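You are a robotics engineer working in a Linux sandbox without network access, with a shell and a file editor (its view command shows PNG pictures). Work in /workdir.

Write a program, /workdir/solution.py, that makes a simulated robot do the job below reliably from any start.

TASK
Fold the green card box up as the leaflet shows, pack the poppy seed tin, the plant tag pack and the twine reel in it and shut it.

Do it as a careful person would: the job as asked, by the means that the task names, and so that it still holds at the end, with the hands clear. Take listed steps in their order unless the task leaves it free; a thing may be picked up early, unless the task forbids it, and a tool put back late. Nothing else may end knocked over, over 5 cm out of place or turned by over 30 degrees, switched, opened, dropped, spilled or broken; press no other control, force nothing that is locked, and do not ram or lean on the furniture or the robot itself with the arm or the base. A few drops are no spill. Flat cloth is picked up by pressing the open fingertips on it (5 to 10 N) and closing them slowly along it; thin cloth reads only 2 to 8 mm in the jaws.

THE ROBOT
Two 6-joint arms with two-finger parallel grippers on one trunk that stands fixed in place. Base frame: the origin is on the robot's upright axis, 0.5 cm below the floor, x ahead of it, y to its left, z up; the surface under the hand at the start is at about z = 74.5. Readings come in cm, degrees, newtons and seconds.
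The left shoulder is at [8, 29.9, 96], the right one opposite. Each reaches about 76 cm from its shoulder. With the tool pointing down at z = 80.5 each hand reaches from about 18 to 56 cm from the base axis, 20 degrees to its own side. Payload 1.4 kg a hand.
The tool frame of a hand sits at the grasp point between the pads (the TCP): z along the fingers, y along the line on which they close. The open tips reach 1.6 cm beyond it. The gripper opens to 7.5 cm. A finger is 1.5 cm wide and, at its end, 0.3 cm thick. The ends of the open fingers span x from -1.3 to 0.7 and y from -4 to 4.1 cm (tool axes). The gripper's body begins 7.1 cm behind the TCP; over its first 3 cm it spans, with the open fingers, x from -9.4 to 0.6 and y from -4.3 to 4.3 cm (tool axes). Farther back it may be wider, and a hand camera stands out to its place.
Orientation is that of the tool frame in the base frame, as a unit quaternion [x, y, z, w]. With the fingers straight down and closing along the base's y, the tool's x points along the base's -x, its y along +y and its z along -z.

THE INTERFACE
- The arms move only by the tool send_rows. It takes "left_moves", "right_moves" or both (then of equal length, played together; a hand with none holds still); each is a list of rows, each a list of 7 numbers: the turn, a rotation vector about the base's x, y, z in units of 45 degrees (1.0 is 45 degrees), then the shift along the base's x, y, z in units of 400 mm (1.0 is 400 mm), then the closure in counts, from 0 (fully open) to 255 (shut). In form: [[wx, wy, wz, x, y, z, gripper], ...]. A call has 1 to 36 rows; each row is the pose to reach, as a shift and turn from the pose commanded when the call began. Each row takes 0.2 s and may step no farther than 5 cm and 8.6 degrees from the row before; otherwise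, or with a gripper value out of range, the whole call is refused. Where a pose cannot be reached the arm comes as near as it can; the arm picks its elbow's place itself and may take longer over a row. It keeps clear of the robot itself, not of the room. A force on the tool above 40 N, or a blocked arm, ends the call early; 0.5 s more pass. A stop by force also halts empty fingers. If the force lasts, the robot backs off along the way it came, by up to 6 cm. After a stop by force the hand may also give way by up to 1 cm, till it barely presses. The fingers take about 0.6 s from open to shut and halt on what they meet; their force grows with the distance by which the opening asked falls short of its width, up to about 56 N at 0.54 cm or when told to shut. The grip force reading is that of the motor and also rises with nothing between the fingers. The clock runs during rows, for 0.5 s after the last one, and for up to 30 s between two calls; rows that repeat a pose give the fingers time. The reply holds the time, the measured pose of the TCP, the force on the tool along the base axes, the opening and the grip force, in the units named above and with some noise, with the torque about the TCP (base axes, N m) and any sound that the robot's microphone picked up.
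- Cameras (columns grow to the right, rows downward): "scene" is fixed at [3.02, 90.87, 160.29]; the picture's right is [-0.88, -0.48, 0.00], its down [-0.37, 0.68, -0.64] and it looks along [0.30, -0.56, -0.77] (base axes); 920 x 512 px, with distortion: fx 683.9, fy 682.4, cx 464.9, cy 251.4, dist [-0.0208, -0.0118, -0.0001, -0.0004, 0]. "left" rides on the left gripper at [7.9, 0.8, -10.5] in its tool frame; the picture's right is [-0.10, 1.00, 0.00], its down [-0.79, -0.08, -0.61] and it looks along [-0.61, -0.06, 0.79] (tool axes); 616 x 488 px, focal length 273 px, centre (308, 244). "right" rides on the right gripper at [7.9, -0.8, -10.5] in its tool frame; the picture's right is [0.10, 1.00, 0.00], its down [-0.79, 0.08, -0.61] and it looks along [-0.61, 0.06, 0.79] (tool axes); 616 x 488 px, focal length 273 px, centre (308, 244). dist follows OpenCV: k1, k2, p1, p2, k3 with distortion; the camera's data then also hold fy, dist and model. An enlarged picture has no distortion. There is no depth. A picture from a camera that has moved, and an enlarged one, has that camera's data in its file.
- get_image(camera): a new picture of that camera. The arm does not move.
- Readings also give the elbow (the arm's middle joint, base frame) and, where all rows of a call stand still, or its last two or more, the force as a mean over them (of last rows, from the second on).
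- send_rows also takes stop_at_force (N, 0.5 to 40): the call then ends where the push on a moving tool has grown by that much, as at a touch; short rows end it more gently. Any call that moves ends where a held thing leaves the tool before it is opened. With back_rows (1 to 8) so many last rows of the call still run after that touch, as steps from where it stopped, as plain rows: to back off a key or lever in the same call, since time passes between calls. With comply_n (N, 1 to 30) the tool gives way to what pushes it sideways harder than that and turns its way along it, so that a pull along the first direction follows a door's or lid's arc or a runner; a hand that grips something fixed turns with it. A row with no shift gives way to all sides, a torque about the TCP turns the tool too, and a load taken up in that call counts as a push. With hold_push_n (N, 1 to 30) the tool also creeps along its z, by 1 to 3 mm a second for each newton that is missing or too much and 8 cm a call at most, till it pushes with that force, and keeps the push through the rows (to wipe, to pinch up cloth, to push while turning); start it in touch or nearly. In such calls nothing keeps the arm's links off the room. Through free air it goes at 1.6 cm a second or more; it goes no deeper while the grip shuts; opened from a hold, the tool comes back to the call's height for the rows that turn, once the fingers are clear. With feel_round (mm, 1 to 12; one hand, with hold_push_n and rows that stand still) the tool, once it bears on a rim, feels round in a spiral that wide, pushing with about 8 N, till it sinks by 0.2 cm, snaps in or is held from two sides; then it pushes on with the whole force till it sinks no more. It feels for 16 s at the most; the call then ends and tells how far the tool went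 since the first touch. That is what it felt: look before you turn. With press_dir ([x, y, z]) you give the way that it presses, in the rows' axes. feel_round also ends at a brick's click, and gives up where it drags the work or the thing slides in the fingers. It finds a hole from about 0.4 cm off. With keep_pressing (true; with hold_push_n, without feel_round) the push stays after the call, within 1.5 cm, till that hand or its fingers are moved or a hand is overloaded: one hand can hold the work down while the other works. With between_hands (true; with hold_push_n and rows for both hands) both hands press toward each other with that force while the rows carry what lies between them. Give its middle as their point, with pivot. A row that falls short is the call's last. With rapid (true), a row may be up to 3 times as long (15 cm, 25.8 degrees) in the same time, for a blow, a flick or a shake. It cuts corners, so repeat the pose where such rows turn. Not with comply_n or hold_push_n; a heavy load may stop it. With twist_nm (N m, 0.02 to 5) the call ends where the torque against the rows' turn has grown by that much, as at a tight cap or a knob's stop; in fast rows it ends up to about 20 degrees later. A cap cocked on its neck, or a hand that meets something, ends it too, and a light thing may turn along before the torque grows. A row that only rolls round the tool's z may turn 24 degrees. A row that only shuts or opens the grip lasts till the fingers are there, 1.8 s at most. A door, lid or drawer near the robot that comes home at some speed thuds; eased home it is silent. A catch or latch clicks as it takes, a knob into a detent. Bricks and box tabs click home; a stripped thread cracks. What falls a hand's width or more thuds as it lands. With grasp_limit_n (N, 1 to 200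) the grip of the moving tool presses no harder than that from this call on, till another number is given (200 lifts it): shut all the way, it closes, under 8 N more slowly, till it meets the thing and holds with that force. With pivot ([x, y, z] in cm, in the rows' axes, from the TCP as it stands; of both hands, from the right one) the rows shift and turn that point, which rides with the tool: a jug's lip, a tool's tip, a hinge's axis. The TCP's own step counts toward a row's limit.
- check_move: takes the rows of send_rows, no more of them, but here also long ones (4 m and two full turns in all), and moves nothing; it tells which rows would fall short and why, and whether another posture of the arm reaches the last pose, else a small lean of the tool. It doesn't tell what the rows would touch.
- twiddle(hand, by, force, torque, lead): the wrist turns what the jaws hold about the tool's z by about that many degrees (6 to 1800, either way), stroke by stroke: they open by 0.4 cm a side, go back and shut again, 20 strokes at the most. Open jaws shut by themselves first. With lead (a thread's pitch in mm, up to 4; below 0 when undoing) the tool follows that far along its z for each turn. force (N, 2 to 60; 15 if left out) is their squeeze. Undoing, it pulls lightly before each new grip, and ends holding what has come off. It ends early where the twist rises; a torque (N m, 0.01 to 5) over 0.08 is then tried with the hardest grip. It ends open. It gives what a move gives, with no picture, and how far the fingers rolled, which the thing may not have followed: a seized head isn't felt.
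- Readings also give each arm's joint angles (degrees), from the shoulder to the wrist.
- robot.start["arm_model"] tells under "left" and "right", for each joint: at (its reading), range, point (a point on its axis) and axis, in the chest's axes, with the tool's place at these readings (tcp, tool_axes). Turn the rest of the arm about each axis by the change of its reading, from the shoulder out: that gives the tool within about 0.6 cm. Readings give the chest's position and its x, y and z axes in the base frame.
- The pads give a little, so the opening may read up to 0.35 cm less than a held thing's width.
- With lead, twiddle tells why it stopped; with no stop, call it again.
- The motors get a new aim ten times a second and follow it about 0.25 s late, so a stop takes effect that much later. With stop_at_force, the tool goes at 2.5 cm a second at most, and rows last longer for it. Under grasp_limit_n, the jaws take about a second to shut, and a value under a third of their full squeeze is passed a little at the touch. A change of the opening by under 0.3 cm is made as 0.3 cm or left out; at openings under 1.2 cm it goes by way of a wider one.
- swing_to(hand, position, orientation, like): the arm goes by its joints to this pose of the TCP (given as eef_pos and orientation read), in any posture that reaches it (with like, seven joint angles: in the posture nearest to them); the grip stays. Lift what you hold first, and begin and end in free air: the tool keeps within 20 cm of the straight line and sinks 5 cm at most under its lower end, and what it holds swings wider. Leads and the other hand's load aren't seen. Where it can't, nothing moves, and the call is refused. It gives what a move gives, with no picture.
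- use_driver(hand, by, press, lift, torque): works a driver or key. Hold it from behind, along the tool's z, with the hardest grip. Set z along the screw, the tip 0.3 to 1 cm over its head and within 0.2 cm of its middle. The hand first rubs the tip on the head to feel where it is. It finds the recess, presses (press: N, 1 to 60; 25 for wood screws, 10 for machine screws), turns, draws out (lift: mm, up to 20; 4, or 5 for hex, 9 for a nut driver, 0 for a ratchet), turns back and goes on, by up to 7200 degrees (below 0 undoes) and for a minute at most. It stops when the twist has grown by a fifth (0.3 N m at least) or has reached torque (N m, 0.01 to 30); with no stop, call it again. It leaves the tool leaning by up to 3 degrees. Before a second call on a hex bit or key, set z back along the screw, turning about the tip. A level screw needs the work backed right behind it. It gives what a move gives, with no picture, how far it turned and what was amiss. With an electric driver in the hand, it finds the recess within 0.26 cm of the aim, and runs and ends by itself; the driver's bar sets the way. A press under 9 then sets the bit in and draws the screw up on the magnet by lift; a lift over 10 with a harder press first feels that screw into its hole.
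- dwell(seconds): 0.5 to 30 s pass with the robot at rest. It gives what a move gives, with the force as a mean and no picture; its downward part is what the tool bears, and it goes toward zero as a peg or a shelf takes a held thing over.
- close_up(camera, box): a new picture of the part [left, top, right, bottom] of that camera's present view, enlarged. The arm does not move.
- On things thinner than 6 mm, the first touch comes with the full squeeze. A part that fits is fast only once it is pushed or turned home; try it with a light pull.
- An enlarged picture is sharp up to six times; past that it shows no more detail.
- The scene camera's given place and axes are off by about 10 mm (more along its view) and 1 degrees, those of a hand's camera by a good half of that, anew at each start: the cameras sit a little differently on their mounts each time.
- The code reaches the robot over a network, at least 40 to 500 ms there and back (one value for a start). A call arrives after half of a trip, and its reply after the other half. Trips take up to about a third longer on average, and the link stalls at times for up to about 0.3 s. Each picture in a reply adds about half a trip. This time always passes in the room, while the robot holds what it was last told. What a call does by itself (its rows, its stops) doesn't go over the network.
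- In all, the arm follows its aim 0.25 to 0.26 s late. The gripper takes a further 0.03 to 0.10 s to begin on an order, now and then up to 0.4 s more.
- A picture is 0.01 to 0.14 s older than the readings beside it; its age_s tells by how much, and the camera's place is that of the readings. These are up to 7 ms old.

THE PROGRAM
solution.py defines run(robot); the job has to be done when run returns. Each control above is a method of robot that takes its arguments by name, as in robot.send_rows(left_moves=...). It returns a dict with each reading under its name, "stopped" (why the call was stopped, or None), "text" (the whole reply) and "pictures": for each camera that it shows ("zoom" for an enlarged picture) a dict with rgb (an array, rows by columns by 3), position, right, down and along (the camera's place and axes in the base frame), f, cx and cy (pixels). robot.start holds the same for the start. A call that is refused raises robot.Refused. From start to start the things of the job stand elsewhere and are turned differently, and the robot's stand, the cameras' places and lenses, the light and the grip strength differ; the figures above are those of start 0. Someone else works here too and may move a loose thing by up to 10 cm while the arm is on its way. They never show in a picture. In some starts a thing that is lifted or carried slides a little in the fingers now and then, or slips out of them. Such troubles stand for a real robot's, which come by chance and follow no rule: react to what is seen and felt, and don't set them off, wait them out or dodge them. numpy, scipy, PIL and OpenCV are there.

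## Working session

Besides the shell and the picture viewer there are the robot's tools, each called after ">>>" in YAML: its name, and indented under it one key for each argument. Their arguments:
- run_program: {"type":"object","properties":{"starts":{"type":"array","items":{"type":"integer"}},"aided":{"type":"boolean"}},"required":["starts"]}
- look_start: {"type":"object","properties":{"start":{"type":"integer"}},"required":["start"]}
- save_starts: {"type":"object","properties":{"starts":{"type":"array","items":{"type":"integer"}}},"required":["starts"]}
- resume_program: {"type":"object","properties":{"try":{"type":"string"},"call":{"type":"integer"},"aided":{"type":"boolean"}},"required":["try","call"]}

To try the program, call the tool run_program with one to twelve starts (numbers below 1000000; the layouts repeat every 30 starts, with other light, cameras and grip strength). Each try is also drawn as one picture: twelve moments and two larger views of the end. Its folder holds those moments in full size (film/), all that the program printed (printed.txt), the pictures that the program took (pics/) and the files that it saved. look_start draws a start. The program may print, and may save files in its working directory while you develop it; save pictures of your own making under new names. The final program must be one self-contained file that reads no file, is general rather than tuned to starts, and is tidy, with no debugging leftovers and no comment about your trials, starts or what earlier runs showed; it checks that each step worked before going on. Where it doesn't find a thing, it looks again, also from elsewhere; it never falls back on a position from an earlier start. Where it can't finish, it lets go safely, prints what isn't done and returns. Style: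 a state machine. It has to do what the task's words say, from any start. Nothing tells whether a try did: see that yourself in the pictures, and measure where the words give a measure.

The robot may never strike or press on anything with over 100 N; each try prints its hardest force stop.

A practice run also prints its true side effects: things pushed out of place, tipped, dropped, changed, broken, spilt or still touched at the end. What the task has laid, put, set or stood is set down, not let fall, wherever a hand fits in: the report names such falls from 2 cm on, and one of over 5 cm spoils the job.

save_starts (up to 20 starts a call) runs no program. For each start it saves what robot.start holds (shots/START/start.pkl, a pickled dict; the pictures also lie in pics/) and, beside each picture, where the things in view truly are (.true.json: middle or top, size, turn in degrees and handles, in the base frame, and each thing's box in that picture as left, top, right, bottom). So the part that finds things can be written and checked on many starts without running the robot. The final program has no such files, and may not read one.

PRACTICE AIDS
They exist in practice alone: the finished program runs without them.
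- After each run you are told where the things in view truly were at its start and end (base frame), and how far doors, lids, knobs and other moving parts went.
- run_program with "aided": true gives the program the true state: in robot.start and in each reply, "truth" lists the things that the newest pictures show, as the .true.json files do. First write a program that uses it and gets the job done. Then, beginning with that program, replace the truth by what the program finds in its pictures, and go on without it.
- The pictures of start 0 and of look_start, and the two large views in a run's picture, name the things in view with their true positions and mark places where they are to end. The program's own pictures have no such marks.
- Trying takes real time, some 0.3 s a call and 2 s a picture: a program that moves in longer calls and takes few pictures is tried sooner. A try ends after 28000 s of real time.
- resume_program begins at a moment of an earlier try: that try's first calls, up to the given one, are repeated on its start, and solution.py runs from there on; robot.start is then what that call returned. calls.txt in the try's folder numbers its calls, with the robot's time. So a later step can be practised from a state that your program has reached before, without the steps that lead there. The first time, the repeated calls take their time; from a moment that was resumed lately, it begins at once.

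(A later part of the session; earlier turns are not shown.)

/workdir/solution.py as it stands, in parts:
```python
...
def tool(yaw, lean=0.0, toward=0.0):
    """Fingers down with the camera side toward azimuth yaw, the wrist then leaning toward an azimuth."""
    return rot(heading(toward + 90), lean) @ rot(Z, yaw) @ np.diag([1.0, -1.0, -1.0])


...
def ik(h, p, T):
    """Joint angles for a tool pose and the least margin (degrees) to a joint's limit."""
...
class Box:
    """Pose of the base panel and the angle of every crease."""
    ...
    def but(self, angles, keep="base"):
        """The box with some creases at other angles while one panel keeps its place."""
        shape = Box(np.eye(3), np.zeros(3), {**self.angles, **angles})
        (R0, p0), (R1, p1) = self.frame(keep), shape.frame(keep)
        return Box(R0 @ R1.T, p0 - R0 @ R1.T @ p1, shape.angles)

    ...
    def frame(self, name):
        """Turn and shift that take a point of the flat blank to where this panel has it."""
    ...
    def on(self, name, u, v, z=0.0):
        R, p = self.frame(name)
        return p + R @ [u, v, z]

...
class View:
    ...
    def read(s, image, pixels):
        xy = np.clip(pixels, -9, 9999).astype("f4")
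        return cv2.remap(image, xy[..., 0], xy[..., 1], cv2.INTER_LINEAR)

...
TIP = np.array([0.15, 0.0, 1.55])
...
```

```bash
cd /workdir && cat dev/job.py dev/aid.py dev/cal.py dev/kin.py
```

```text
SLOTS = {"poppy seed tin": (2.2, -4.0), "plant tag pack": (-2.3, 0.6), "twine reel": (2.2, 4.8)}


class Job(Dev):
    """The states of the job. Each does one step, checks it and returns the state to go on with."""

    def __init__(s, bot):
        super().__init__(bot)
        s.left, s.right = bot.arms
        s.work_y = s.tray_y = None
        s.packed = []

    def find_blank(s):
        views = [View(s.bot.picture(camera)) for camera in ("scene", "left", "right")]
        s.box = search_box(views, Box(np.eye(3), np.array([0, 0, 74.5])), range(-180, 180, 10))
        s.look(s.left)
        return s.find_tray

    def find_tray(s):
        s.aim(s.right, s.box.p - 27 * Y, 110, 5, 38)
        s.right.view()
        s.tray_y = s.true_tray()
        s.work_y = max(s.tray_y + 24.5, min(13, s.box.p[1] + 1.5))
        return s.place_blank

    def place_blank(s):
        turn, place = -azimuth(s.box.R[:, 0]), np.array([42.5, s.work_y])
        if abs(turn) > 35:
            place = np.array([38, s.tray_y + 25.5])
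        off = np.linalg.norm((place - s.box.p[:2]) * [1, 0.6])
        if s.calibrated and off < 0.6 and abs(turn) < 2:
            return s.right_side
        if not s.calibrated and off < 2 and abs(turn) < 8:
            return s.calibrate
        if np.linalg.norm(s.box.p[:2] - [6, -30]) > 67 and off > 2:
            s.aside(s.right)
            s.drag([s.left], place, 0)
        else:
            s.drag([s.left, s.right], place, np.clip(turn, -40, 40))
        s.aside(s.right)
        s.look(s.left)
        return s.place_blank

    def calibrate(s):
        sightings = {arm: [] for arm in s.bot.arms}

        def sight(arm, near):
            _, (view,), fitting, sought = fit_box([arm.view()], s.box, (0.001,) * 4, None, (3, 2), (40, 30, 20, 12, 8, 5, 3, 3, 3))
            print('sight', arm.name, fitting.sum(), sought.sum())
            if fitting.sum() > max(30, 0.3 * sought.sum()):
                sightings[arm].append((arm.q(), view, 14 * Z if near else view.R.T @ (s.box.p - view.p)))
        for arm in s.bot.arms:
            s.aim(arm, s.box.p)
            sight(arm, False)
            for (u, v, z), posture in CALIBRATION_POSES:
                inward = heading(azimuth([6 - s.box.p[0], 30 * arm.side - s.box.p[1]]))
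                way, = s.within_reach(arm, lambda extra: [dict(p=s.box.at(u, v * arm.side, z) + inward * extra / 4, R=s.T(arm, *posture, extra), gap=7.5)], 46)
                arm.move(*s.travel(arm, way), rest=1)
                sight(arm, True)
            s.aside(arm)
            sight(arm, False)
        if min(map(len, sightings.values())) < 4:
            return s.find_blank
        s.box, misfit = calibrate(sightings, s.box)
        s.calibrated = misfit < 4
        s.calnote(misfit)
        s.look(s.left)
        return s.find_tray

    def side(s, arm):
        """Raise a side's edge from the table and fold the side up; tells whether it stands."""
        panel = sided("side", arm.side)
        for _ in range(4):
            if s.box.angles[panel] < 8:
                s.prise_side(arm)
        if s.box.angles[panel] >= 8:
            s.fold_side(arm)
        return s.box.angles[panel] > 70

    def right_side(s):
        s.hold(s.left, 1.5, 3, (160, 26, 97), 24, (0, -5))
        return s.left_side if s.side(s.right) else s.right_side

    def left_side(s):
        if s.box.p[1] > max(19, s.tray_y + 22):
            s.aside(s.right)
            s.let_go(s.left)
            s.drag([s.left], (42.5, max(17, s.tray_y + 20.5)), 0)
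            s.look(s.left)
        s.hold(s.right, 1.5, 2.5, (170, 32, 96), 24, (0, 5))
        return s.left_front_ear if s.side(s.left) else s.left_side

    def left_front_ear(s):
        if not s.holder:
            s.hold(s.right, 1.5, 2.5, (170, 32, 96), 24, (0, 5))
        s.fold_front_ear(s.left)
        return s.right_front_ear if s.box.angles["fear+"] > 55 else s.left_front_ear

    def right_front_ear(s):
        s.hold(s.left, 2.0, 4.0, (168, 24, 82), 27, (-7, 0))
        s.fold_front_ear(s.right)
        return s.front_crease if s.box.angles["fear-"] > 55 else s.right_front_ear

    def front_crease(s):
        s.let_go(s.left)
        s.tilt_front(s.left)
        return s.front_wall if s.box.angles["front"] > 15 else s.front_crease

    def front_wall(s):
        s.hold(s.left, 4.5, 8.3, (173, 7, 263), 22, (-3, 0), 7.5)
        s.bot.clicks = 0
        s.roll_front(s.right)
        return s.front_tabs

    def front_tabs(s):
        if not s.holder:
            s.hold(s.left, 4.5, 6, (173, 15, 90), 15)
        s.lock_front(s.right)
        s.right.move(dict(p=s.box.at(-4, -12, 8)))
        s.aside(s.right)
        s.let_go(s.left)
        s.look(s.left, {"front": (52, 45), "top": (52, 10), "inner": (60, 5)})
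        if s.box.angles["front"] < 75:
            return s.front_wall
        return s.left_back_ear if s.bot.clicks >= 2 or DRY else s.front_tabs

    def left_back_ear(s):
        s.slide(s.left, (38, s.box.p[1]), 0)
        s.hold(s.right, -2.5, 4, (180, 28, 90), 10)
        s.fold_back_ear(s.left)
        return s.right_back_ear if s.box.angles["bear+"] > 65 else s.left_back_ear

    def right_back_ear(s):
        s.hold(s.left, -2.5, 4, (180, 28, 90), 10)
        s.fold_back_ear(s.right)
        return s.back_wall if s.box.angles["bear-"] > 65 else s.right_back_ear

    def back_wall(s):
        s.let_go(s.left)
        s.tilt_back(s.left)
        return s.right_wing if s.box.angles["back"] > 25 else s.back_wall

    def right_wing(s):
        s.slide(s.left, (36, 22), -40)
        s.fold_flap(s.left, "wing-", (19.8, -11.2), 1, 157, 0, 32)
        return s.left_wing if s.box.angles["wing-"] > 70 else s.right_wing

    def left_wing(s):
        s.slide(s.left, (34.5, 22), 20)
        s.fold_flap(s.left, "wing+", (19.8, 11.2), -1, 157, 0, -42)
        return s.tuck if s.box.angles["wing+"] > 70 else s.left_wing

    def tuck(s):
        s.slide(s.left, (35, 21.5), 92)
        s.fold_flap(s.left, "tuck", (25.5, 5.5), -1, 130, 23)
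        return s.goods if s.box.angles["tuck"] > 55 else s.tuck

    def goods(s):
        s.slide(s.left, (37.5, max(16.5, s.tray_y + 20)), 0)
        s.aside(s.left)
        for name, slot in SLOTS.items():
            s.aim(s.right, np.array([s.true_thing("plant tag pack")[0][0] if name != 'twine reel' else 42, s.tray_y, s.box.p[2]]), 110, 5, 38)
            s.right.view()
            s.pack(s.right, *s.true_thing(name), slot)
            s.look(s.right)
        return s.lid

    def lid(s):
        s.shut(s.left)
        return s.finish

    def finish(s):
        s.aside(s.left)
        s.look(s.right)
import pickle, builtins, time
TRUE = {'left side': 'side+', 'right side': 'side-', 'left front ear': 'fear+', 'right front ear': 'fear-', 'left back ear': 'bear+', 'right back ear': 'bear-', 'front wall': 'front', 'wall top': 'top', 'inner wall': 'inner', 'back wall': 'back', 'lid': 'lid', 'left lid wing': 'wing+', 'right lid wing': 'wing-', 'lid flap': 'tuck', 'tuck': 'tuck'}
LOG = []; SEEN = {}; SAVES = {}; LOOKS = []; DRY = False
def print(*a):
    if not DRY:
        with open('notes.txt', 'a') as f: builtins.print(*a, file=f)
    if a and a[0] in ('FAIL', 'END'): builtins.print(*a)
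def truth_box(truth):
    T = {t['name']: t for t in truth}
    if 'green card box' not in T: return None
    ref = {'left side': (0, 9.66), 'right side': (0, -9.66), 'front wall': (-6.66, 0), 'back wall': (6.66, 0)}
    A = [(0, 0)]; B = [T['green card box']['centre']]
    for k, v in ref.items():
        if 'green card box ' + k in T: A.append(v); B.append(T['green card box ' + k]['pivot'])
    A = np.array(A, float); B = np.array(B); a = A - A.mean(0); b = B[:, :2] - B[:, :2].mean(0)
    yaw = math.atan2((a[:, 0] * b[:, 1] - a[:, 1] * b[:, 0]).sum(), (a * b).sum()) if len(A) > 2 else math.radians(T['green card box']['yaw'] + 90)
    z = (B[:, 2].mean() + np.mean(T['green card box']['foot_top_z'])) / 2
    return Box(Rz(yaw), np.r_[B[:, :2].mean(0) - Rz(yaw)[:2, :2] @ A.mean(0), z], {**dict.fromkeys(PANELS, 0.), **{TRUE[t['name'][15:]]: t['now'] for t in truth if t['name'][15:] in TRUE}})
class DevBot(Bot):
    n = 0; truth = []; tag = ''; npic = 0
    def call(s, name, **args):
        r = Bot.call(s, name, **args); s.n += 1
        if name == 'check_move':
            if 'short' in r['text']: print('CHECK', s.n, r['text'][:230])
            return r
        if r.get('truth'): s.truth = list({**{t['name']: t for t in s.truth}, **{t['name']: t for t in r['truth']}}.values())
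        s.npic += name == 'get_image'
        LOG.append((s.n, name, s.tag, {k: v for k, v in r.items() if k != 'pictures'}, {c: {a: b for a, b in p.items() if a != 'rgb'} for c, p in (r.get('pictures') or {}).items()} if name == 'get_image' else {},
                    {a.name: dict(q=joints_of(r, a.name) if a.name + '_joint angles' in r else a.q(), aim=a.aim, off=a.off, mount=a.mount, gap=a.gap) for a in s.arms}))
        extra = [l for l in r.get('text', '').split('\n') if l and 'joints allow' not in l and not l.startswith(('time_s', 'left_', 'right_', 'chest'))]
        if extra and name in ('send_rows', 'dwell'): print('TEXT', s.n, str(extra).replace('; the commanded pose is now the measured one', '').replace('the held thing left the tool', 'left'))
        return r
    def angles(s):
        return {TRUE.get(t['name'][15:], t['name']): t['now'] for t in s.truth if 'now' in t}
class Dev(Moves):
    shift = (np.eye(3), np.zeros(3))
    def note(s, tag, arm):
        if DRY: return
        p = s.box.R.T @ (arm.tip()[0] - s.box.p); e = s.box.R.T @ (arm.tip()[0] - arm.target()[0]); r = s.bot.last
        b = [t for t in s.bot.truth if t['name'] == 'green card box']
        now = {k: round(v) for k, v in s.bot.angles().items()}
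        if b: now['box'] = (*b[0]['centre'][:2], b[0]['yaw'] + 90, b[0]['tilt'])
        ch = ['%s %s' % kv for kv in now.items() if SEEN.get(kv[0], 0) != kv[1]]; SEEN.update(now)
        print(s.bot.n, tag, arm.name[0], p.round(1), 'e', e.round(1), 'F', np.round(r[arm.name + '_ft_force']).astype(int), 'g', r[arm.name + '_opening'], *ch)
    def calnote(s, misfit):
        t = truth_box(s.bot.truth)
        if t: s.shift = s.box.R @ t.R.T, s.box.p - t.p
        print('CAL', round(misfit, 2), s.shift[1].round(2), round(azimuth(s.shift[0][:, 0]), 1), [np.r_[a.off, a.mount].round(1) for a in s.bot.arms])
    def see(s, arms, pose, loose=None):
        if DRY:
            s.box = s.box.but({k: v[0] for k, v in (loose or {}).items() if v == (14,)}); return
        prior, t0 = s.box, time.time()
        views = [a.view() for a in arms]
        box, good, n = locate_box(views, s.box, pose, (0.3, 0.15) if s.calibrated else (3, 0.7), loose or {})
        t = truth_box(s.bot.truth); msg = ''
        if t:
            t = Box(s.shift[0] @ t.R, t.p + s.shift[1], t.angles)
            msg = 'err %s %.1f %s' % ((box.p - t.p).round(2), azimuth((box.R @ t.R.T)[:, 0]), ' '.join('%s %.0f/%.0f' % (k, box.angles[k], t.angles[k]) for k in NAMES if k in (loose or {}) or abs(box.angles[k] - t.angles[k]) > 4))
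        LOOKS.append(dict(tag=s.bot.tag, npic=s.bot.npic, cams=[(v.R, v.p, v.f) for v in views], prior=vars(prior), true=t and vars(t), pose=pose, loose=loose, cal=s.calibrated))
        print(s.bot.n, 'LOOK', len(LOOKS) - 1, '%d/%d' % (good, n), box.p.round(1), round(azimuth(box.R[:, 0])), msg or {k: round(box.angles[k]) for k in loose or {}})
        if CHEAT and s.calibrated:
            s.box = Box(t.R, np.r_[t.p[:2], s.box.p[2]], {k: (v or .01) if box.angles[k] else 0. for k, v in t.angles.items()})
        else:
            if good < max(25, 0.2 * n): raise Trouble("the box is not to be seen")
            s.box = box
    def true_thing(s, name):
        t = [t for t in s.bot.truth if t['name'] == name]
        t = t[0] if t else dict(centre=[{'t': 57, 'po': 41, 'pl': 49}[name[:1 + (name[0] == 'p')]], s.tray_y, 0], size=[3.5 if 'tag' in name else 5] * 2, yaw=-90, foot_top_z=[s.box.p[2] + .25, 0])
        return np.r_[t['centre'][:2], t['foot_top_z'][0]] + s.shift[1], min(t['size'][:2]), t['yaw'] + 90 if 'tag' in name else None
    def true_tray(s):
        return np.polyval(np.polyfit(*np.array([s.true_thing(n)[0][:2] for n in SLOTS]).T, 1), 42.5)
    def save(s, name, k):
        st = dict(name=name, n=s.bot.n, clicks=s.bot.clicks, box=s.box and vars(s.box), holder=s.holder and s.holder.name, extra={k: v for k, v in vars(s).items() if k not in ('bot', 'box', 'holder', 'left', 'right')},
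                  arms={a.name: {k: v for k, v in vars(a).items() if k != 'bot'} for a in s.bot.arms}, truth=s.bot.truth, last={k: v for k, v in s.bot.last.items() if k != 'pictures'})
        SAVES[name + (str(k) if k > 1 else '')] = pickle.dumps(st); s.bot.tag = name; print('==', name, k, s.bot.n, 't', s.bot.last.get('time_s'))
    def load(s, st):
        s.box = Box(**st['box']); s.bot.n = st['n']; s.bot.clicks = st['clicks']; s.bot.truth = st['truth']; vars(s).update(st['extra']); s.holder = st['holder'] and getattr(s, st['holder'])
        for a in s.bot.arms: vars(a).update(st['arms'][a.name])
def run(robot):
    np.set_printoptions(suppress=True, linewidth=200)
    if RESUME:
        st = pickle.loads(bytes.fromhex(RESUME)); robot.start = {**st['last'], **robot.start}
        s = Job(DevBot(robot)); s.load(st); state = getattr(s, st['name'])
    else:
        s = Job(DevBot(robot)); s.bot.truth = robot.start.get('truth', []); state = s.find_blank
    if DRY: state = DRY(s)
    tries = {}
    try:
        while state:
            name = state.__name__; tries[name] = tries.get(name, 0) + 1
            s.save(name, tries[name])
            if name == UNTIL: break
            if tries[name] > (12 if name == 'place_blank' else 3): raise Trouble('tries')
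            state = state()
    except Trouble as e:
        if DRY: raise
        print('FAIL', s.bot.tag, repr(e))
    finally:
        if not DRY:
            for n, d in (('log', LOG), ('saves', SAVES), ('looks', LOOKS)): pickle.dump(d, open(n + '.pkl', 'wb'))
CALIBRATION_POSES = [((4, 8, 9), (180, 40, 90)), ((-3, 2, 8), (130, 15, 150)), ((4, -2, 9), (215, 12, 215)), ((0, 12, 8), (180, 0, 90))]


def calibrate(sightings, box):
    """Set the arms' joint offsets and camera mounts from sightings of the flat blank; returns the blank and the misfit.

    A sighting holds the joint angles, the view as fitted to the blank, and the point it fixes best, in the camera's axes."""
    tips = {arm: finger_tips([view for _, view, _ in seen]) for arm, seen in sightings.items()}

    def misfit(x):
        turn, out = rot(Z, x[24]), []
        for arm, y in zip(sightings, (x[:12], x[12:24])):
            out += [y[:6] / 1.2, y[6:9] / 0.5, y[9:] / 0.6]
            for q, view, ahead in sightings[arm]:
                R, p = arm.camera(q, y[:6], y[6:])
                out += [np.degrees(logr(turn @ view.R @ R.T)) / 0.3,
                        (x[25:] + turn @ (view.p + view.R @ ahead - box.p) - p - R @ ahead) / (0.1 + 0.004 * np.linalg.norm(ahead))]
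            d = (TIP_MARKS - CAM_P[arm.name] - y[9:]) @ (rotv(np.radians(y[6:9])) @ CAM_R[arm.name])
            out.append((d[:, :2] / d[:, 2:] * view.f + view.centre + 0.5 - tips[arm]).ravel() / 0.5)
        return np.concatenate(out)
    fit = least_squares(misfit, np.r_[np.zeros(25), box.p], loss="soft_l1", f_scale=2.5)
    for arm, y in zip(sightings, (fit.x[:12], fit.x[12:24])):
        arm.off, arm.mount = y[:6], y[6:]
    return box.moved(fit.x[25:] - box.p, fit.x[24]), np.mean(fit.fun ** 2)


SIDE = {"left": 1.0, "right": -1.0}
LOW = np.array([-148.0, -88, 2, -88, 2, -118])
HIGH = np.array([173.0, 118, 175, 88, 178, 118])
FORE = math.hypot(24.5, 6.0)
FORE_ANG = math.atan2(6.0, 24.5)
def Rx(a): c, s = math.cos(a), math.sin(a); return np.array([[1, 0, 0], [0, c, -s], [0, s, c]])
def Ry(a): c, s = math.cos(a), math.sin(a); return np.array([[c, 0, s], [0, 1, 0], [-s, 0, c]])
def Rz(a): c, s = math.cos(a), math.sin(a); return np.array([[c, -s, 0], [s, c, 0], [0, 0, 1]])
def joints_of(r, h):
    return np.delete(np.array(r[h + "_joint angles"], float), 2)
def fk(h, q, full=False):
    s = SIDE[h]; a = np.radians(np.asarray(q) - [0, 0, 90, 0, 90, 0])
    R = Rz(-s * a[0]); p0 = np.array([6.0, 30 * s, 96]); p1 = p0 + R @ [2.0, 0, 0]
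    ay = R[:, 1]
    R = R @ Ry(a[1]); p2 = p1 + R @ [0, 0, 26.4]
    R = R @ Ry(a[2]); p3 = p2 + R @ [24.5, 0, 6]
    R = R @ Ry(a[3]); p4 = p3 + R @ [7.4, 0, 0]
    a5 = s * R[:, 2]
    R = R @ Rz(s * a[4]) @ Rx(-s * a[5])
    p = p4 + R @ [16.63, 0, -4.4]
    T = R @ Ry(math.pi / 2)
    if full:
        return p, T, np.array([p0, p1, p2, p3, p4, p4]), np.array([-s * Z, ay, ay, ay, a5, -s * R[:, 0]])
    return p, T
def ik(h, p, T):
    """Joint angles for a tool pose and the least margin (degrees) to a joint's limit."""
    s = SIDE[h]
    w = p - 16.63 * T[:, 2] - 4.4 * T[:, 0] - [6.0, 30 * s, 96]
    yaw = math.atan2(w[1], w[0])
    R = Rz(-yaw) @ T @ Ry(-math.pi / 2)
    pitch = math.atan2(-R[2, 0], R[0, 0])
    if pitch < -math.pi / 2: pitch += 2 * math.pi
    side = math.asin(max(-1, min(1, R[1, 0])))
    M = Rz(-side) @ Ry(-pitch) @ R
    roll = math.atan2(M[2, 1], M[1, 1])
    r = math.hypot(w[0], w[1]) - 2 - 7.4 * math.cos(pitch); z = w[2] + 7.4 * math.sin(pitch)
    d = math.hypot(r, z)
    c = (d * d - 26.4 ** 2 - FORE ** 2) / (2 * 26.4 * FORE)
    if abs(c) >= 1: return None, -abs(d - 26.4 - FORE) * 3 - 10
    bend = math.acos(c)
    q2 = math.atan2(r, z) - math.atan2(FORE * math.sin(bend), 26.4 + FORE * c)
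    q3 = bend - math.pi / 2 + FORE_ANG
    q = np.degrees([-s * yaw, q2, q3, pitch - q2 - q3, s * side, -s * roll]) + [0, 0, 90, 0, 90, 0]
    return q, min(np.min(q - LOW), np.min(HIGH - q), 0.3 * (math.degrees(bend) - 8))
```

```bash
cd /workdir && cat dev/see.py
```

```text
# ---------------------------------------------------------------- seeing the box

class View:
    """A picture with its camera's axes R (right, down, along) and place p."""

    def __init__(s, pic, R=None, p=None):
        s.rgb, s.f, s.centre = pic["rgb"], pic["f"], np.array([pic["cx"], pic["cy"]]) - 0.5
        s.R = np.array([pic["right"], pic["down"], pic["along"]], float).T if R is None else R
        s.p = np.array(pic["position"], float) if p is None else p
        if "dist" in pic:
            lens, plain = (np.array([[s.f, 0, s.centre[0]], [0, fy, s.centre[1]], [0, 0, 1]]) for fy in (pic["fy"], s.f))
            s.rgb = cv2.undistort(np.ascontiguousarray(s.rgb), lens, np.array(pic["dist"], float), None, plain)
        red, green, _ = cv2.split(cv2.GaussianBlur(s.rgb.astype("f4"), (0, 0), 0.8))
        s.excess, s.light = green - red, green + red + 20

    def pixels(s, points):
        d = (points - s.p) @ s.R
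        return d[..., :2] / np.maximum(d[..., 2:], 0.1) * s.f + s.centre

    def read(s, image, pixels):
        xy = np.clip(pixels, -9, 9999).astype("f4")
        return cv2.remap(image, xy[..., 0], xy[..., 1], cv2.INTER_LINEAR)

    def shows(s, pixels, border=4):
        return ((pixels > border) & (pixels < np.array(s.rgb.shape[1::-1]) - 1 - border)).all(-1)

    def nudged(s, change):
        """The same picture from a camera turned about a point 14 cm ahead (degrees) and shifted."""
        view = copy.copy(s)
        view.R = rotv(np.radians(change[:3])) @ s.R
        view.p = s.p + 14 * (s.R[:, 2] - view.R[:, 2]) + change[3:]
        return view


def outline_samples():
    """Points along every panel's outline: panel, place, outward normal, and the crease there (-1 at a cut, -2 at a slit)."""
    rows = []
    for i, name in enumerate(NAMES):
        poly = np.array(PANELS[name][3])
        for a, b in zip(poly, np.roll(poly, -1, 0)):
            length = np.linalg.norm(b - a)
            normal, count = np.array([b[1] - a[1], a[0] - b[0]]) / length, int(length / 0.4)
            for t in (np.arange(count) + 0.5) / max(count, 1):
                p, crease = a + (b - a) * t, -1
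                for j, other in enumerate(NAMES):
                    near, far = inside(PANELS[other][3], p + np.outer([0.05, 0.5], normal))
                    if near and (PANELS[name][0] == other or PANELS[other][0] == name):
                        crease = max(i, j)
                    elif (near or far) and crease == -1:
                        crease = -2
                rows.append((i, [*p, 0], [*normal, 0], crease))
    return [np.array(column) for column in zip(*rows)]


EDGE_PANEL, EDGE_POINT, EDGE_NORMAL, EDGE_CREASE = outline_samples()


def visible_edges(box, view):
    """The outline points at which this view should show green card ending: their numbers, places, pixels and normals."""
    Rs, ps = map(np.array, zip(*[box.frame(name) for name in NAMES]))
    eyes = np.einsum("ki,kij->kj", view.p - ps, Rs)
    R, eye = Rs[EDGE_PANEL], eyes[EDGE_PANEL] - EDGE_POINT
    points = ps[EDGE_PANEL] + np.einsum("nij,nj->ni", R, EDGE_POINT + HALF * np.sign(eye[:, 2:]) * Z)
    normals = np.einsum("nij,nj->ni", R, EDGE_NORMAL)
    folds = np.array([box.angles[name] for name in NAMES] + [max(box.angles.values()), 180])[EDGE_CREASE]
    pixels = view.pixels(points)
    seen = (folds > 45) & ((EDGE_CREASE < 0) | (eye[:, 2] < 0)) & view.shows(pixels) & (np.abs(eye[:, 2]) > 0.08 * np.linalg.norm(eye, axis=1))
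    for k, name in enumerate(NAMES):
        local = (points - ps[k]) @ Rs[k]
        behind = np.flatnonzero(seen & (local[:, 2] * np.sign(eyes[k, 2]) < -0.05) & (EDGE_PANEL != k))
        local = local[behind]
        seen[behind] &= ~inside(PANELS[name][3], (local + (eyes[k] - local) * local[:, 2:] / (local[:, 2:] - eyes[k, 2]))[:, :2])
    points, pixels, normals = points[seen], pixels[seen], normals[seen]
    along = view.pixels(points + 0.01 * np.cross(R[seen, :, 2], normals)) - pixels
    out = along[:, ::-1] * [1, -1] / (np.linalg.norm(along, axis=1)[:, None] + 1e-9)
    out *= np.sign(((view.pixels(points + 0.01 * normals) - pixels) * out).sum(1))[:, None]
    return np.flatnonzero(seen), points, pixels, out


def green_ends(view, pixels, out, reach):
    """How far out from each pixel the green ends; infinite where it doesn't within reach."""
    steps = np.arange(-reach - 2.5, reach + 2.51, 0.5)
    line = pixels[:, None] + out[:, None] * steps[:, None]
    excess, light = view.read(view.excess, line), view.read(view.light, line)
    slope = excess[:, 2:-6] - excess[:, 6:-2]
    before, after, steps = excess[:, 1:-9], excess[:, 8:-2], steps[5:-5]
    ends = (slope[:, 1:-1] >= np.maximum(slope[:, :-2], slope[:, 2:])) & (slope[:, 1:-1] > 3)
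    ends &= (before > 0.08 * light[:, 1:-9]) & (after < 0.65 * before) & view.shows(line[:, 5:-5])
    cost = np.where(ends, np.abs(steps) / reach + np.clip(after / (np.abs(before) + 1), 0, 1), np.inf)
    return np.where(ends.any(1), steps[cost.argmin(1)], np.inf)


def fit_box(views, box, pose=(2, 2, 0.01, 5), creases=None, camera=(0.3, 0.15), reaches=(24, 16, 10, 6, 4, 3, 3)):
    """Fit the model's outline to the views. pose, creases and camera say how far each may be off (cm, degrees).

    Returns the box, the views with corrected cameras, and for each panel how many outline points fit and were looked for."""
    spread = np.r_[pose, [(creases or {}).get(name, 0.01) for name in NAMES], np.tile(np.repeat(camera, 3), len(views))]
    x, first = np.zeros(len(spread)), 4 + len(NAMES)

    def state():
        angles = {name: box.angles[name] + d for name, d in zip(NAMES, x[4:first])}
        return Box(rot(Z, x[3]) @ box.R, box.p + x[:3], angles), [v.nudged(c) for v, c in zip(views, x[first:].reshape(-1, 6))]
    for reach in reaches:
        now, cameras = state()
        axes, pivots = now.creases()
        rows, errors, panels = [np.zeros((0, len(x)))], [np.zeros(0)], [np.zeros(0, int)]
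        for k, view in enumerate(cameras):
            index, points, pixels, out = visible_edges(now, view)
            if len(index) == 0:
                continue
            d = (points - view.p) @ view.R
            pull = np.c_[out, -(out * d[:, :2]).sum(1) / d[:, 2]] * view.f / d[:, 2:] @ view.R.T
            J = np.zeros((len(index), len(x)))
            J[:, :3], J[:, 3] = pull, np.radians(np.cross(points - now.p, pull)[:, 2])
            J[:, 4:first] = np.radians((np.cross(points[:, None] - pivots, pull[:, None]) * axes).sum(2)) * HANGS_ON[EDGE_PANEL[index]]
            J[:, first + 6 * k:first + 6 * k + 6] = -np.c_[np.radians(np.cross(points - view.p - 14 * view.R[:, 2], pull)), pull]
            rows.append(J), errors.append(green_ends(view, pixels, out, reach)), panels.append(EDGE_PANEL[index])
        error, panel = np.concatenate(errors), np.concatenate(panels)
        J, e, step = np.vstack(rows)[np.isfinite(error)], error[np.isfinite(error)], np.zeros(len(x))
        for width in reach * np.array([1, 0.6, 0.4, 0.4]):
            weight = 1 / (1 + ((e - J @ step) / width) ** 2) ** 2 / (reach / 2) ** 2
            step = np.linalg.solve((J.T * weight) @ J + np.diag(spread ** -2.0), (J.T * weight) @ e - x / spread ** 2)
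        x = x + step
    return (*state(), np.bincount(panel, np.abs(error) < 1.6, len(NAMES)), np.bincount(panel, minlength=len(NAMES)))


def search_box(views, box, turns):
    """The shift and turn on the table at which the box's silhouette covers most green."""
    cell, corner = 0.5, np.array([-15.0, -50.0])
    grid = np.stack(np.meshgrid(np.arange(240), np.arange(300)), -1) * cell + corner
    maps = []
    for view in views:
        evidence = np.where(view.excess > 0.1 * view.light, 1.0, -1.0 * (view.light > 160)).astype("f4")
        maps.append(view.read(evidence, view.pixels(np.dstack([grid, np.full(grid.shape[:2], box.p[2])]))))
    best = -np.inf, box
    for turn in turns:
        trial, score = box.moved(turn=turn), 0
        for view, evidence in zip(views, maps):
            shape = np.zeros((141, 141), "f4")
            for name in NAMES:
                rays = np.array([trial.on(name, *c) for c in PANELS[name][3]]) - view.p
                flat = (view.p + rays * (box.p[2] - view.p[2]) / np.minimum(rays[:, 2:], -1) - box.p)[:, :2]
                cv2.fillPoly(shape, [np.round(flat / cell + 70).astype("i4")], 1)
            score = score + cv2.matchTemplate(evidence, 1.5 * shape - 0.5 * cv2.dilate(shape, np.ones((9, 9))), cv2.TM_CCORR)
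        _, top, _, place = cv2.minMaxLoc(score)
        if top > best[0]:
            best = top, trial.moved(np.r_[corner + (np.array(place) + 70) * cell - box.p[:2], 0])
    return best[1]


def locate_box(views, box, pose, camera, loose):
    """The box as the views show it; loose gives the angles to try for creases that may stand anywhere."""
    creases = {name: 30 if name in loose else 3 if box.angles[name] else 0.01 for name in NAMES}
    starts = [box] + [box.but(dict(zip(loose, angles))) for angles in zip(*loose.values())]

    def best(fits):
        return max(fits, key=lambda fit: fit[2].sum() - 0.25 * fit[3].sum())
    fit = best([fit_box(views, start, pose, creases, camera) for start in starts])
    if fit[2].sum() < 0.4 * fit[3].sum() and pose[0] > 1:
        fit = best([fit, fit_box(views, search_box(views, box, range(-180, 180, 10)), pose, creases, camera)])
    fit[0].angles.update({name: 0.0 for name in NAMES if creases[name] < 1})
    return fit[0], fit[2].sum(), fit[3].sum()


def finger_tips(views):
    """Pixels of the two open fingertips, which stay dark in all pictures of a hand's camera."""
    bright = np.max([cv2.GaussianBlur(view.rgb.max(2).astype("f4"), (0, 0), 0.6) for view in views], 0)
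    tips = []
    for left in (207, 355):
        part = cv2.resize(bright[180:260, left:left + 50], None, fx=8, fy=8, interpolation=cv2.INTER_CUBIC)
        labels, _ = ndimage.label(part < (np.percentile(part[480:], 15) + np.median(part[:200])) / 2)
        ys, xs = np.nonzero(labels == np.bincount(labels[-8:].ravel(), minlength=2)[1:].argmax() + 1)
        tips.append([left + (xs[ys < ys.min() + 20].mean() + 0.5) / 8, 180 + (np.sort(ys)[10] + 0.5) / 8])
    return np.array(tips)
```

```bash
cd /workdir && tail -22 runs/069_start5/notes.txt | cut -c1-260; echo; tail -22 runs/069_start25/notes.txt | cut -c1-220; echo; tail -16 runs/069_start28/notes.txt | cut -c1-220; cat dev/dry.py | head -60
```

```text
355 ear r [-4.5 -2.9  4.2] e [0.3 1.1 1.3] F [-4 -2  2] g 2.99 side+ 84 fear+ 76 side- 83 fear- 111 box (42.3, 21.5, 2.0, 0)
361 LOOK 16 324/455 [42.4 21.5 74.3] 1 err [-0.06  0.21  0.  ] 0.1 fear- 63/63
== front_crease 1 361 t 508.9
367 pinch l [-4.3  9.9  1.2] e [-0.1  0.  -0.3] F [-2 -1  2] g 0.2 side- 82 fear- 63 box (42.3, 21.6, 2.0, 0)
369 tilt l [-7.4  9.8  2.7] e [-1.  -0.  -0.2] F [-1  0  8] g 0.2 side+ 83 fear+ 82 front 49 back -1 top 1 side- 70 fear- 71 box (38.2, 21.4, 2.0, 49)
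380 LOOK 17 799/960 [42.3 21.4 74.3] 2 err [-0.28 -0.13 -0.  ] -0.1 front 25/25
== front_wall 1 380 t 547.2
CHECK 383 right hand would fall short: row 12, 13 (row 12: the arm would meet the robot's body; short by 1.2 cm and 0.0 degrees; no clear posture reaches the last pose from here; it does with the tool turned by [-12.0, 7.0, 5.0] degrees abo
CHECK 384 right hand would fall short: row 13 (row 13: the arm would meet the robot's body; short by 1.8 cm and 0.0 degrees; no clear posture reaches the last pose from here; it does with the tool turned by [-12.0, 7.0, 5.0] degrees about t
394 clamp l [4.2 7.  0.3] e [-0.3 -0.2 -0.4] F [ 3  5 24] g 5.35 side+ 92 fear+ 89 bear+ 6 front 75 back 0 top 7 inner 6 side- 69 fear- 83 box (42.3, 21.7, 2.0, 0)
TEXT 404 ['stopped in row 13 (right hand): left']
406 roll r [-5.4 -5.4  2.4] e [ 0.  -0.1  0.4] F [-3 -3 10] g 2.71 side+ 90 fear+ 90 bear+ 1 front 90 top 98 inner 46 side- 90 fear- 90 box (42.3, 21.6, 2.0, 0)
408 low r [-5.8 -5.6  0.9] e [-0.4 -0.3 -1.2] F [ 1  1 10] g 2.71 inner 58
410 squeeze r [-6.6 -5.4  1. ] e [-0.3 -0.1  0.4] F [ 2  0 11] g 0.86 top 70 inner 110 box (42.3, 21.6, 3.0, 0)
== front_tabs 1 414 t 590.6
CHECK 415 right hand would fall short: row 6, 7, 8, 9, 10, 11, 12, 13, 14, 15 (row 6: the arm would meet the other arm; short by 1.6 cm and 5.0 degrees; another posture of the arm reaches the last pose)
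CHECK 416 right hand would fall short: row 7, 8, 9, 10, 11, 12 (row 7: the arm would meet the other arm; short by 0.2 cm and 3.0 degrees; another posture of the arm reaches the last pose)
CHECK 417 right hand would fall short: row 8, 9, 10, 11, 12 (row 8: the arm would meet the other arm; short by 0.5 cm and 6.0 degrees; another posture of the arm reaches the last pose)
CHECK 418 right hand would fall short: row 8, 9, 10, 11, 12 (row 8: the arm would meet the other arm; short by 0.3 cm and 4.0 degrees; another posture of the arm reaches the last pose)
CHECK 419 right hand would fall short: row 9, 10, 11, 12 (row 9: the arm would meet the other arm; short by 0.4 cm and 7.0 degrees; another posture of the arm reaches the last pose)
CHECK 420 right hand would fall short: row 9, 10, 11, 12 (row 9: the arm would meet the other arm; short by 0.3 cm and 6.0 degrees; another posture of the arm reaches the last pose)
FAIL front_tabs Trouble('the way is not free: right hand would fall short: row 9, 10, 11, 12 (row 9: the arm would meet the other arm; short by 0.3 cm and 6.0 degrees; another posture of the arm reaches the last pose)')

== left_back_ear 1 358 t 393.0
362 pinch l [-0.1 -9.7  2.4] e [-0.1  0.  -0.2] F [-2  1  2] g 0.21 top 88 inner 91 box (41.9, 17.6, 0.0, 0)
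372 LOOK 13 813/1123 [38.2 18.9 74.9] 1 err [-0.01 -0.14 -0.  ] -0.2 
390 ear l [4.1 6.7 2.3] e [-0.1  0.2 -0.1] F [ 5 -1 -2] g 0.0 side+ 90 bear+ 141 box (38.1, 17.9, -1.0, 0)
396 LOOK 14 373/557 [38.4 18.8 74.9] 1 err [ 0.14 -0.25 -0.  ] 0.2 bear+ 1/82
== right_back_ear 1 396 t 444.4
416 ear r [ 5.4 -5.6  2.3] e [ 0.3 -0.2 -0.1] F [6 4 1] g 0.0 bear+ 82 bear- 124 box (37.9, 17.8, -3.0, 0)
422 LOOK 15 360/520 [38.1 19.  74.9] -1 err [ 0.14  0.12 -0.  ] -0.1 bear- 30/71
== back_wall 1 422 t 474.8
428 pinch l [2.1 9.9 2.1] e [-0.4  0.2 -0.4] F [0 0 2] g 0.21 bear- 71 box (38.0, 18.1, -2.0, 0)
433 tilt l [-1.6  9.6  5.8] e [-0.7  0.1  1.3] F [-6  1  8] g 0.21 back 15 bear+ 81 lid 13 bear- 75 box (34.3, 18.0, -3.0, 28)
443 LOOK 16 761/1108 [40.5 19.  74.9] -1 err [ 0.05 -0.06 -0.  ] -0.2 back 2/0
== back_wall 2 443 t 522.7
447 pinch l [2.2 9.8 2.3] e [-0.3  0.2 -0.3] F [0 1 1] g 0.21 back 0 lid 7 bear- 71 box (40.5, 18.1, -2.0, 1)
454 tilt l [-4.3  9.6  6.1] e [-0.9  0.2  1.6] F [-5  2  8] g 0.21 back 16 bear+ 82 lid 14 bear- 75 box (34.0, 18.2, -3.0, 29)
464 LOOK 17 771/1107 [40.5 19.2 74.9] 0 err [ 0.05 -0.05 -0.  ] -0.0 back 3/1 lid 5/10
== back_wall 3 464 t 570.2
468 pinch l [2.3 9.7 2.4] e [-0.2  0.1 -0.2] F [0 0 1] g 0.21 side+ 91 back 1 bear+ 81 lid 7 bear- 71 box (40.5, 18.2, -1.0, 1)
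475 tilt l [-4.3  9.8  6.1] e [-0.9  0.2  1.6] F [-6  2  8] g 0.21 side+ 90 back 18 bear+ 83 inner 92 lid 14 bear- 77 box (33.8, 18.5, -2.0, 31)
485 LOOK 18 756/1107 [40.2 19.6 74.9] 1 err [ 0.01 -0.08 -0.  ] -0.1 back 6/3 lid 6/11
== back_wall 4 485 t 619.3
FAIL back_wall Trouble('tries')

443 pinch l [2.5 9.6 2.4] e [-0.  -0.  -0.2] F [0 0 2] g 0.22 bear- 82 box (38.7, 10.1, -3.0, 0)
448 tilt l [-1.5  9.7  4.5] e [ 0.2 -0.  -0.1] F [-4 -1  4] g 0.22 inner 88 top 91 back 76 bear+ 89 bear- 88 box (34.8, 10.2, -3.0, 76)
458 LOOK 20 692/1100 [36.5 11.7 75. ] -1 err [-0.17 -0.24 -0.  ] -0.2 back 31/31
== right_wing 1 458 t 611.5
462 pinch l [ 0.  -9.9  2.6] e [ 0.  -0.2  0. ] F [0 1 3] g 0.19 side- 89 back 31 bear+ 85 bear- 84 lid -1 box (36.9, 10.6, -3.0, 0)
472 LOOK 21 605/1073 [36.2 22.  75. ] -41 err [-0.59 -0.21 -0.  ] 0.1 
476 pinch l [ 17.4 -10.8   7.5] e [-0.2  0.2  0.1] F [-1  0 -1] g 0.34 side- 90 back 30 bear+ 84 wing- 25 lid 1 box (37.4, 21.1, -44.0, 4)
TEXT 478 ['the left forearm leant on something, up to 6 N']
478 over 26 l [19.6  4.   7.4] e [0.8 0.  0.1] F [-5 -3  3] g 0.19 back 31 wing- 152 box (39.4, 21.5, -13.0, 0)
TEXT 481 ['the left wrist leant on something, up to 6 N']
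491 LOOK 22 595/1088 [35.8 22.7 75. ] -25 err [-0.58 -0.23 -0.  ] 0.1 wing- 90/92
== left_wing 1 491 t 692.2
495 pinch l [ 0.1 -9.7  2.3] e [ 0.1 -0.  -0.2] F [-1  0  3] g 0.19 wing- 92 wing+ -1 lid 0 box (37.0, 21.8, -27.0, 0)
505 LOOK 23 678/1004 [34.7 21.9 75. ] 19 err [-0.66 -0.24 -0.  ] -0.1 
511 pinch l [18.5 10.7  7. ] e [ 0.1 -0.2  1. ] F [-2 -2  0] g 0.0 back 24 bear+ 83 bear- 82 lid -1 box (35.9, 20.1, 5.0, 0)
FAIL left_wing Trouble('the fingers have not got hold of the card')
"""dry.py x y heading [from step]: reach and clearances with a perfect robot"""
import sys,pickle,json,io,contextlib,numpy as np
from scipy.spatial import cKDTree
exec(open('solution.py').read())
print=builtins.print; RESUME=''; UNTIL='fin'
S=pickle.load(open('shots/18/start.pkl','rb'))
gx,gy,gh=map(float,sys.argv[1:4]); GOAL=np.array([gx,gy]); ZT=74.5
def ball(c,r,n=40):
    k=np.arange(n)+.5; z=1-2*k/n; a=k*2.4; return np.array(c)+r*np.c_[np.sqrt(1-z*z)*np.cos(a),np.sqrt(1-z*z)*np.sin(a),z]
def caps(a,b,r,n=30):
    a,b=np.array(a,float),np.array(b,float); return np.vstack([ball(a+(b-a)*t,r,n) for t in np.linspace(0,1,2+int(np.linalg.norm(b-a)/2))])
BODY=np.vstack([np.array([(x,y,z) for x in np.linspace(-9.4,.6,9) for y in np.linspace(-4.3,4.3,8) for z in (-7.1,-8.6,-10.1)]),caps((-4.4,0,-12),(-4.4,0,-18),3.2)])-TIP
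CAM=np.vstack([ball((8.6,0,-11.4),2.2),caps((-1.4,0,-13),(8,0,-12),.7,8)])-TIP
SPH=np.load('dev/spheres.npy')[:15]; SPTS=[np.vstack([ball(x[1:4],x[4],70) for x in SPH if x[0]==k]) for k in range(4)]
SPTS=[P[np.min([np.linalg.norm(P-x[1:4],axis=1)-x[4] for x in SPH if x[0]==k],0)>-.01] for k,P in enumerate(SPTS)]
def links(h,q):
    p,T,P,A=fk(h,q,True); out=[SPTS[3]@T.T+p]
    for k,(a,b) in enumerate(((1,2),(2,3),(3,4))):
        x=P[b]-P[a]; x/=np.linalg.norm(x); out.append(SPTS[k]@np.array([x,A[1],np.cross(x,A[1])])+P[b])
    return np.vstack(out)
def hand(a,q,gap):
    p,T=a.tip(q); _,_,P,_=fk(a.name,q,True); F=FINGER[::3]
    return dict(finger=np.vstack([(F+[0,gap/2,0])*[1,f,1] for f in (1,-1)])@T.T+p,body=BODY@T.T+p,cam=CAM@T.T+p,arm=links(a.name,q))
GRID={}
for n,(_,_,_,poly) in PANELS.items():
    poly=np.array(poly); g=np.array([(u,v) for u in np.arange(poly[:,0].min()+.01,poly[:,0].max(),.5) for v in np.arange(poly[:,1].min()+.01,poly[:,1].max(),.5)])
    e=np.vstack([a+(b-a)*np.linspace(0,1,2+int(np.linalg.norm(b-a)/.4))[:,None] for a,b in zip(poly,np.roll(poly,-1,0))])
    g=np.vstack([g[inside(poly,g)],e]); GRID[n]=np.c_[g,0*g[:,0]]
RES={}; JOB=[None]
def put(k,v):
    d=RES.setdefault(JOB[0].bot.tag,{}); d[k]=min(d.get(k,99),v)
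def ghost(a,q,gap,force):
    p,T,P,A=fk(a.name,q,True); return hand(a,q+np.degrees((A*np.cross(p+T@TIP-P,force)).sum(1)/100/STIFF),gap)
def planned(bot,a,row,w):
    s=JOB[0]; o=bot.left if a is bot.right else bot.right; box=w.get('box',s.box)
    H={a:hand(a,row[0],row[1]),o:hand(o,o.aim,o.gap)}
    for k1,P1 in H[bot.left].items():
        t=cKDTree(P1)
        for k2,P2 in H[bot.right].items():
            d=t.query(P2,distance_upper_bound=4)[0].min()
            if d<3: put('L'+k1+'/R'+k2,d)
    G=ghost(a,*row); t=cKDTree(np.vstack(list(G.values())))
    for k,O in (('ghost/real',H[o]),('ghost/ghost',ghost(o,o.aim,o.gap,o.force))):
        d=t.query(np.vstack(list(O.values())),distance_upper_bound=4)[0].min()
        if d<3: put(k,d)
    H[a]['g']=t.data
    if row[0][2]>155: put('-q3',-row[0][2])
    put('ik'+a.name[0],a.margin(*a.tip(row[0])))
    for n,g in GRID.items():
        R,p=box.frame(n); t=cKDTree(g@R.T+p)
        for h in H:
            for k,P in H[h].items():
                if k=='g': continue
                d=t.query(P,distance_upper_bound=3)[0].min()
                if d<(.55 if k=='finger' else 1.5) and not (k=='finger' and n=='base'): put(h.name[0]+'.'+k+'/'+n,d)
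    for k,P in H[a].items():
        if k not in ('finger','g') and P[:,2].min()-ZT<4: put(a.name[0]+'.'+k+'/table',P[:,2].min()-ZT)
        d=np.maximum(P[:,0]-14,np.maximum(P[:,2]-91,80-P[:,2])).min()
        if d<3.5: put(a.name[0]+'.'+k+'/plate',d)
        Q=P[(P[:,1]<box.p[1]-18.5)&(P[:,1]>box.p[1]-29)]
```

```bash
cd /workdir && sed -n 60,110p dev/dry.py; cat dev/sub.py; cat > /tmp/tb.py <<'E'
import pickle,numpy as np
exec(open('solution.py').read())
print=builtins.print
for x in (26,27,28.5,30,32):
    row=[]
    for y in (10,14,18,22,26,30):
        box=Box(np.eye(3),np.array([x,y,74.5])).but({'side+':90})
        T=tool(180,51,180); grip=box.frame('side+')[0].T@T; best=0
        for th in range(32,100):
            b=box.but({'back':th},'back'); R=b.frame('side+')[0]@grip; p=b.on('side+',1.5,11.2)
            q,m=ik('left',p-R@TIP,R)
            if m>4: best=th; qq=q
            elif best: break
        b=box.but({'back':32},'back'); R=b.frame('side+')[0]@grip; p=b.on('side+',1.5,11.2); m0=ik('left',p-R@TIP,R)[1]
        row.append('%d(%d)'%(best,m0))
    print(x,row,qq.round())
E
python3 /tmp/tb.py; grep -h "tilt l" runs/0[56]*/notes.txt | grep "back [5-9]" | cut -c1-200 | tail
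```

```text
        Q=P[(P[:,1]<box.p[1]-18.5)&(P[:,1]>box.p[1]-29)]
        if len(Q) and k!='g' and Q[:,2].min()<ZT+4.5: put(a.name[0]+'.'+k+'/goods',Q[:,2].min()-ZT-2.4)
        Q=P[(P[:,1]>box.p[1]+14)&(P[:,2]<ZT+25)]
        if len(Q): put('-far',-(Q[:,0]-.5*(Q[:,2]-ZT)-box.p[0]).max())
Bot.planned=planned
import os
REC={}
if os.environ.get('REC'):
    def planned(bot,a,row,w):
        s=JOB[0]; box=w.get('box',s.box); d=REC.setdefault(bot.tag,dict(left=[],right=[],box=[],pose=None)); d['pose']=(s.box.R,s.box.p)
        if 'box' not in w: return
        d[a.name].append(np.vstack(list(hand(a,row[0],row[1]).values())+list(ghost(a,*row).values())))
        d['box'].append(np.vstack([g@box.frame(n)[0].T+box.frame(n)[1] for n,g in GRID.items() if n!='base' and abs(box.frame(n)[0][2,2]-1)+abs(box.frame(n)[1][2]-box.p[2])>.02]+[np.zeros((1,3))]))
    Bot.planned=planned; Moves.hold=lambda s,*a,**k: None; Moves.let_go=lambda s,*a,**k: None
class Fake:
    def __init__(s): s.start=dict(S,truth=[]); s.st=dict(S,text=''); s.cmd={h:(np.array(S[h+'_eef_pos']),Rot.from_quat(S[h+'_orientation']).as_matrix()) for h in SIDE}; s.t=0
    def send_rows(s,**k):
        for h in SIDE:
            rows=k.get(h+'_moves')
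            if not rows: continue
            assert len(rows)<=36
            p0,R0=s.cmd[h]; p,R=p0,R0
            for r in rows:
                p1=p0+40*np.array(r[3:6]); R1=rotv(np.array(r[:3])*np.pi/4)@R0
                assert np.linalg.norm(p1-p)<5 and np.degrees(np.linalg.norm(logr(R1@R.T)))<8.6
                p,R=p1,R1
            s.cmd[h]=(p,R); q,m=ik(h,p,R); s.st[h+'_joint angles']=np.insert(q,2,0); s.st[h+'_opening']=max(.2,7.5*(1-r[6]/255))
            n=len(rows)
        s.t+=n*.2+.8; return dict(s.st)
    def check_move(s,**k): return dict(text='')
    def dwell(s,seconds): s.t+=seconds; return dict(s.st)
    def get_image(s,camera): return dict(s.st,pictures={camera:S['pictures'][camera]})
    def close_up(s,camera,box): return dict(pictures={'zoom':S['pictures'][camera]})
def DRY(s):
    JOB[0]=s; s.box=Box(rot(Z,gh+12),np.array([gx+2,gy+2,ZT+.15])); s.calibrated=True; s.tray_y=gy-23; s.bot.tag='place'
    s.look(s.left); s.drag(s.bot.arms,GOAL,-12); s.aside(s.right); s.look(s.left); return s.right_side
f=Fake()
try:
    with contextlib.redirect_stdout(io.StringIO()): run(f)
except Trouble as e: import traceback; print('FAIL',JOB[0].bot.tag,e,[f.name for f in traceback.extract_tb(e.__traceback__)],JOB[0].box.p)
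show=False
for k,d in RES.items():
    show=show or len(sys.argv)<5 or k==sys.argv[4]
    if show: print(k,' '.join('%s %.1f'%kv for kv in d.items()))
print('time',round(f.t))

if os.environ.get('REC'):
    thin=lambda L: np.unique(np.round(np.vstack(L)*2)/2,axis=0) if L else np.zeros((1,3))
    pickle.dump({k:dict(pose=d['pose'],**{n:thin(d[n]) for n in ('left','right','box')}) for k,d in REC.items()},open('/tmp/rec_%s.pkl'%os.environ['REC'],'wb'))
def sub(f,*pairs):
    f='/workdir/dev/%s.py'%f; t=open(f).read()
    for a,b in zip(pairs[::2],pairs[1::2]):
        assert a in t,(f,a)
        t=t.replace(a,b)
    open(f,'w').write(t)
def between(f,a,b,new):
    f='/workdir/dev/%s.py'%f; t=open(f).read(); i=t.index(a); j=t.index(b,i) if b else len(t)
    open(f,'w').write(t[:i]+new+t[j:])
26 ['85(29)', '86(26)', '87(24)', '87(24)', '86(25)', '86(29)'] [-13.  59.  71.  84.  97. -11.]
27 ['84(31)', '85(28)', '85(26)', '85(26)', '85(28)', '84(31)'] [-13.  59.  70.  83.  97. -11.]
28.5 ['82(35)', '82(31)', '83(30)', '83(29)', '82(31)', '82(34)'] [-13.  60.  67.  84.  96. -11.]
30 ['79(34)', '80(35)', '81(33)', '81(33)', '80(34)', '79(34)'] [-12.  59.  66.  82.  96. -11.]
32 ['76(33)', '77(34)', '78(34)', '78(34)', '77(34)', '76(33)'] [-12.  60.  62.  82.  95. -11.]
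183 tilt l [-1.   9.5  5.4] e [ 0.2 -0.1  0.9] F [-3  0 11] g 0.2 side+ 90 bear+ 89 back 78 lid 0 bear- 88 box (36.0, 14.9, -92.0, 78)
448 tilt l [-1.5  9.7  4.5] e [ 0.2 -0.  -0.1] F [-4 -1  4] g 0.22 inner 88 top 91 back 76 bear+ 89 bear- 88 box (34.8, 10.2, -3.0, 76)
```

```bash
cd /workdir && ls runs | tr '\n' ' ' | cut -c1-1500; echo; grep -H "tilt l" runs/*/notes.txt runs/*/printed.txt 2>/dev/null| grep "back [5-9][0-9]" | cut -c1-170 | tail -5; for r in 060 063 065; do grep -h "pinch\|over\|leant" runs/${r}*/notes.txt | cut -c1-170 | head -12; echo; done
```

```text
003_start0 004_start0 005_start0 006_start18 007_start10 007_start18 008_start18 009_start18 010_start18 011_start18 012_start18 013_start18 014_start18 015_start18 016_start17 017_start17 018_start17 019_start17 020_start17 021_start17 022_start17 023_start17 024_start17 025_start17 026_start17 027_start17 028_start21 029_start21 030_start21 031_start21 032_start21 033_start21 034_start21 035_start21 036_start21 037_start21 038_start21 039_start21 040_start21 041_start21 042_start21 043_start21 044_start21 045_start21 046_start21 047_start21 048_start21 049_start21 050_start21 051_start21 052_start21 053_start21 054_start21 055_start21 056_start21 057_start21 058_start21 059_start21 060_start21 061_start21 062_start21 063_start21 064_start0 064_start15 064_start26 064_start8 064_start9 065_start15 066_start25 066_start5 066_start7 067_start25 067_start28 067_start3 068_start25 068_start28 068_start5 069_start25 069_start28 069_start5 

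runs/064_start15/notes.txt:183 tilt l [-1.   9.5  5.4] e [ 0.2 -0.1  0.9] F [-3  0 11] g 0.2 side+ 90 bear+ 89 back 78 lid 0 bear- 88 box (36.0, 14.9, -92.0, 78)
runs/069_start28/notes.txt:448 tilt l [-1.5  9.7  4.5] e [ 0.2 -0.  -0.1] F [-4 -1  4] g 0.22 inner 88 top 91 back 76 bear+ 89 bear- 88 box (34.8, 10.2, -3.0, 76)
runs/052_start21/printed.txt:172 tilt l [4.8 9.5 5.5] e [ 5.9 -0.2  0.9] F [ 3  1 17] g 0.22 bear+ 88 inner 88 top 91 back 58 bear- 87 side- 89 box (40.3, 13.1, -89.0, 58
runs/054_start21/printed.txt:173 tilt l [-1.   9.8  5.5] e [0.1 0.  1. ] F [-2  1  9] g 0.22 side+ 91 bear+ 89 back 80 lid 0 bear- 89 box (34.4, 13.2, -88.0, 80)


grep: runs/060*/notes.txt: No such file or directory
grep: runs/063*/notes.txt: No such file or directory
```

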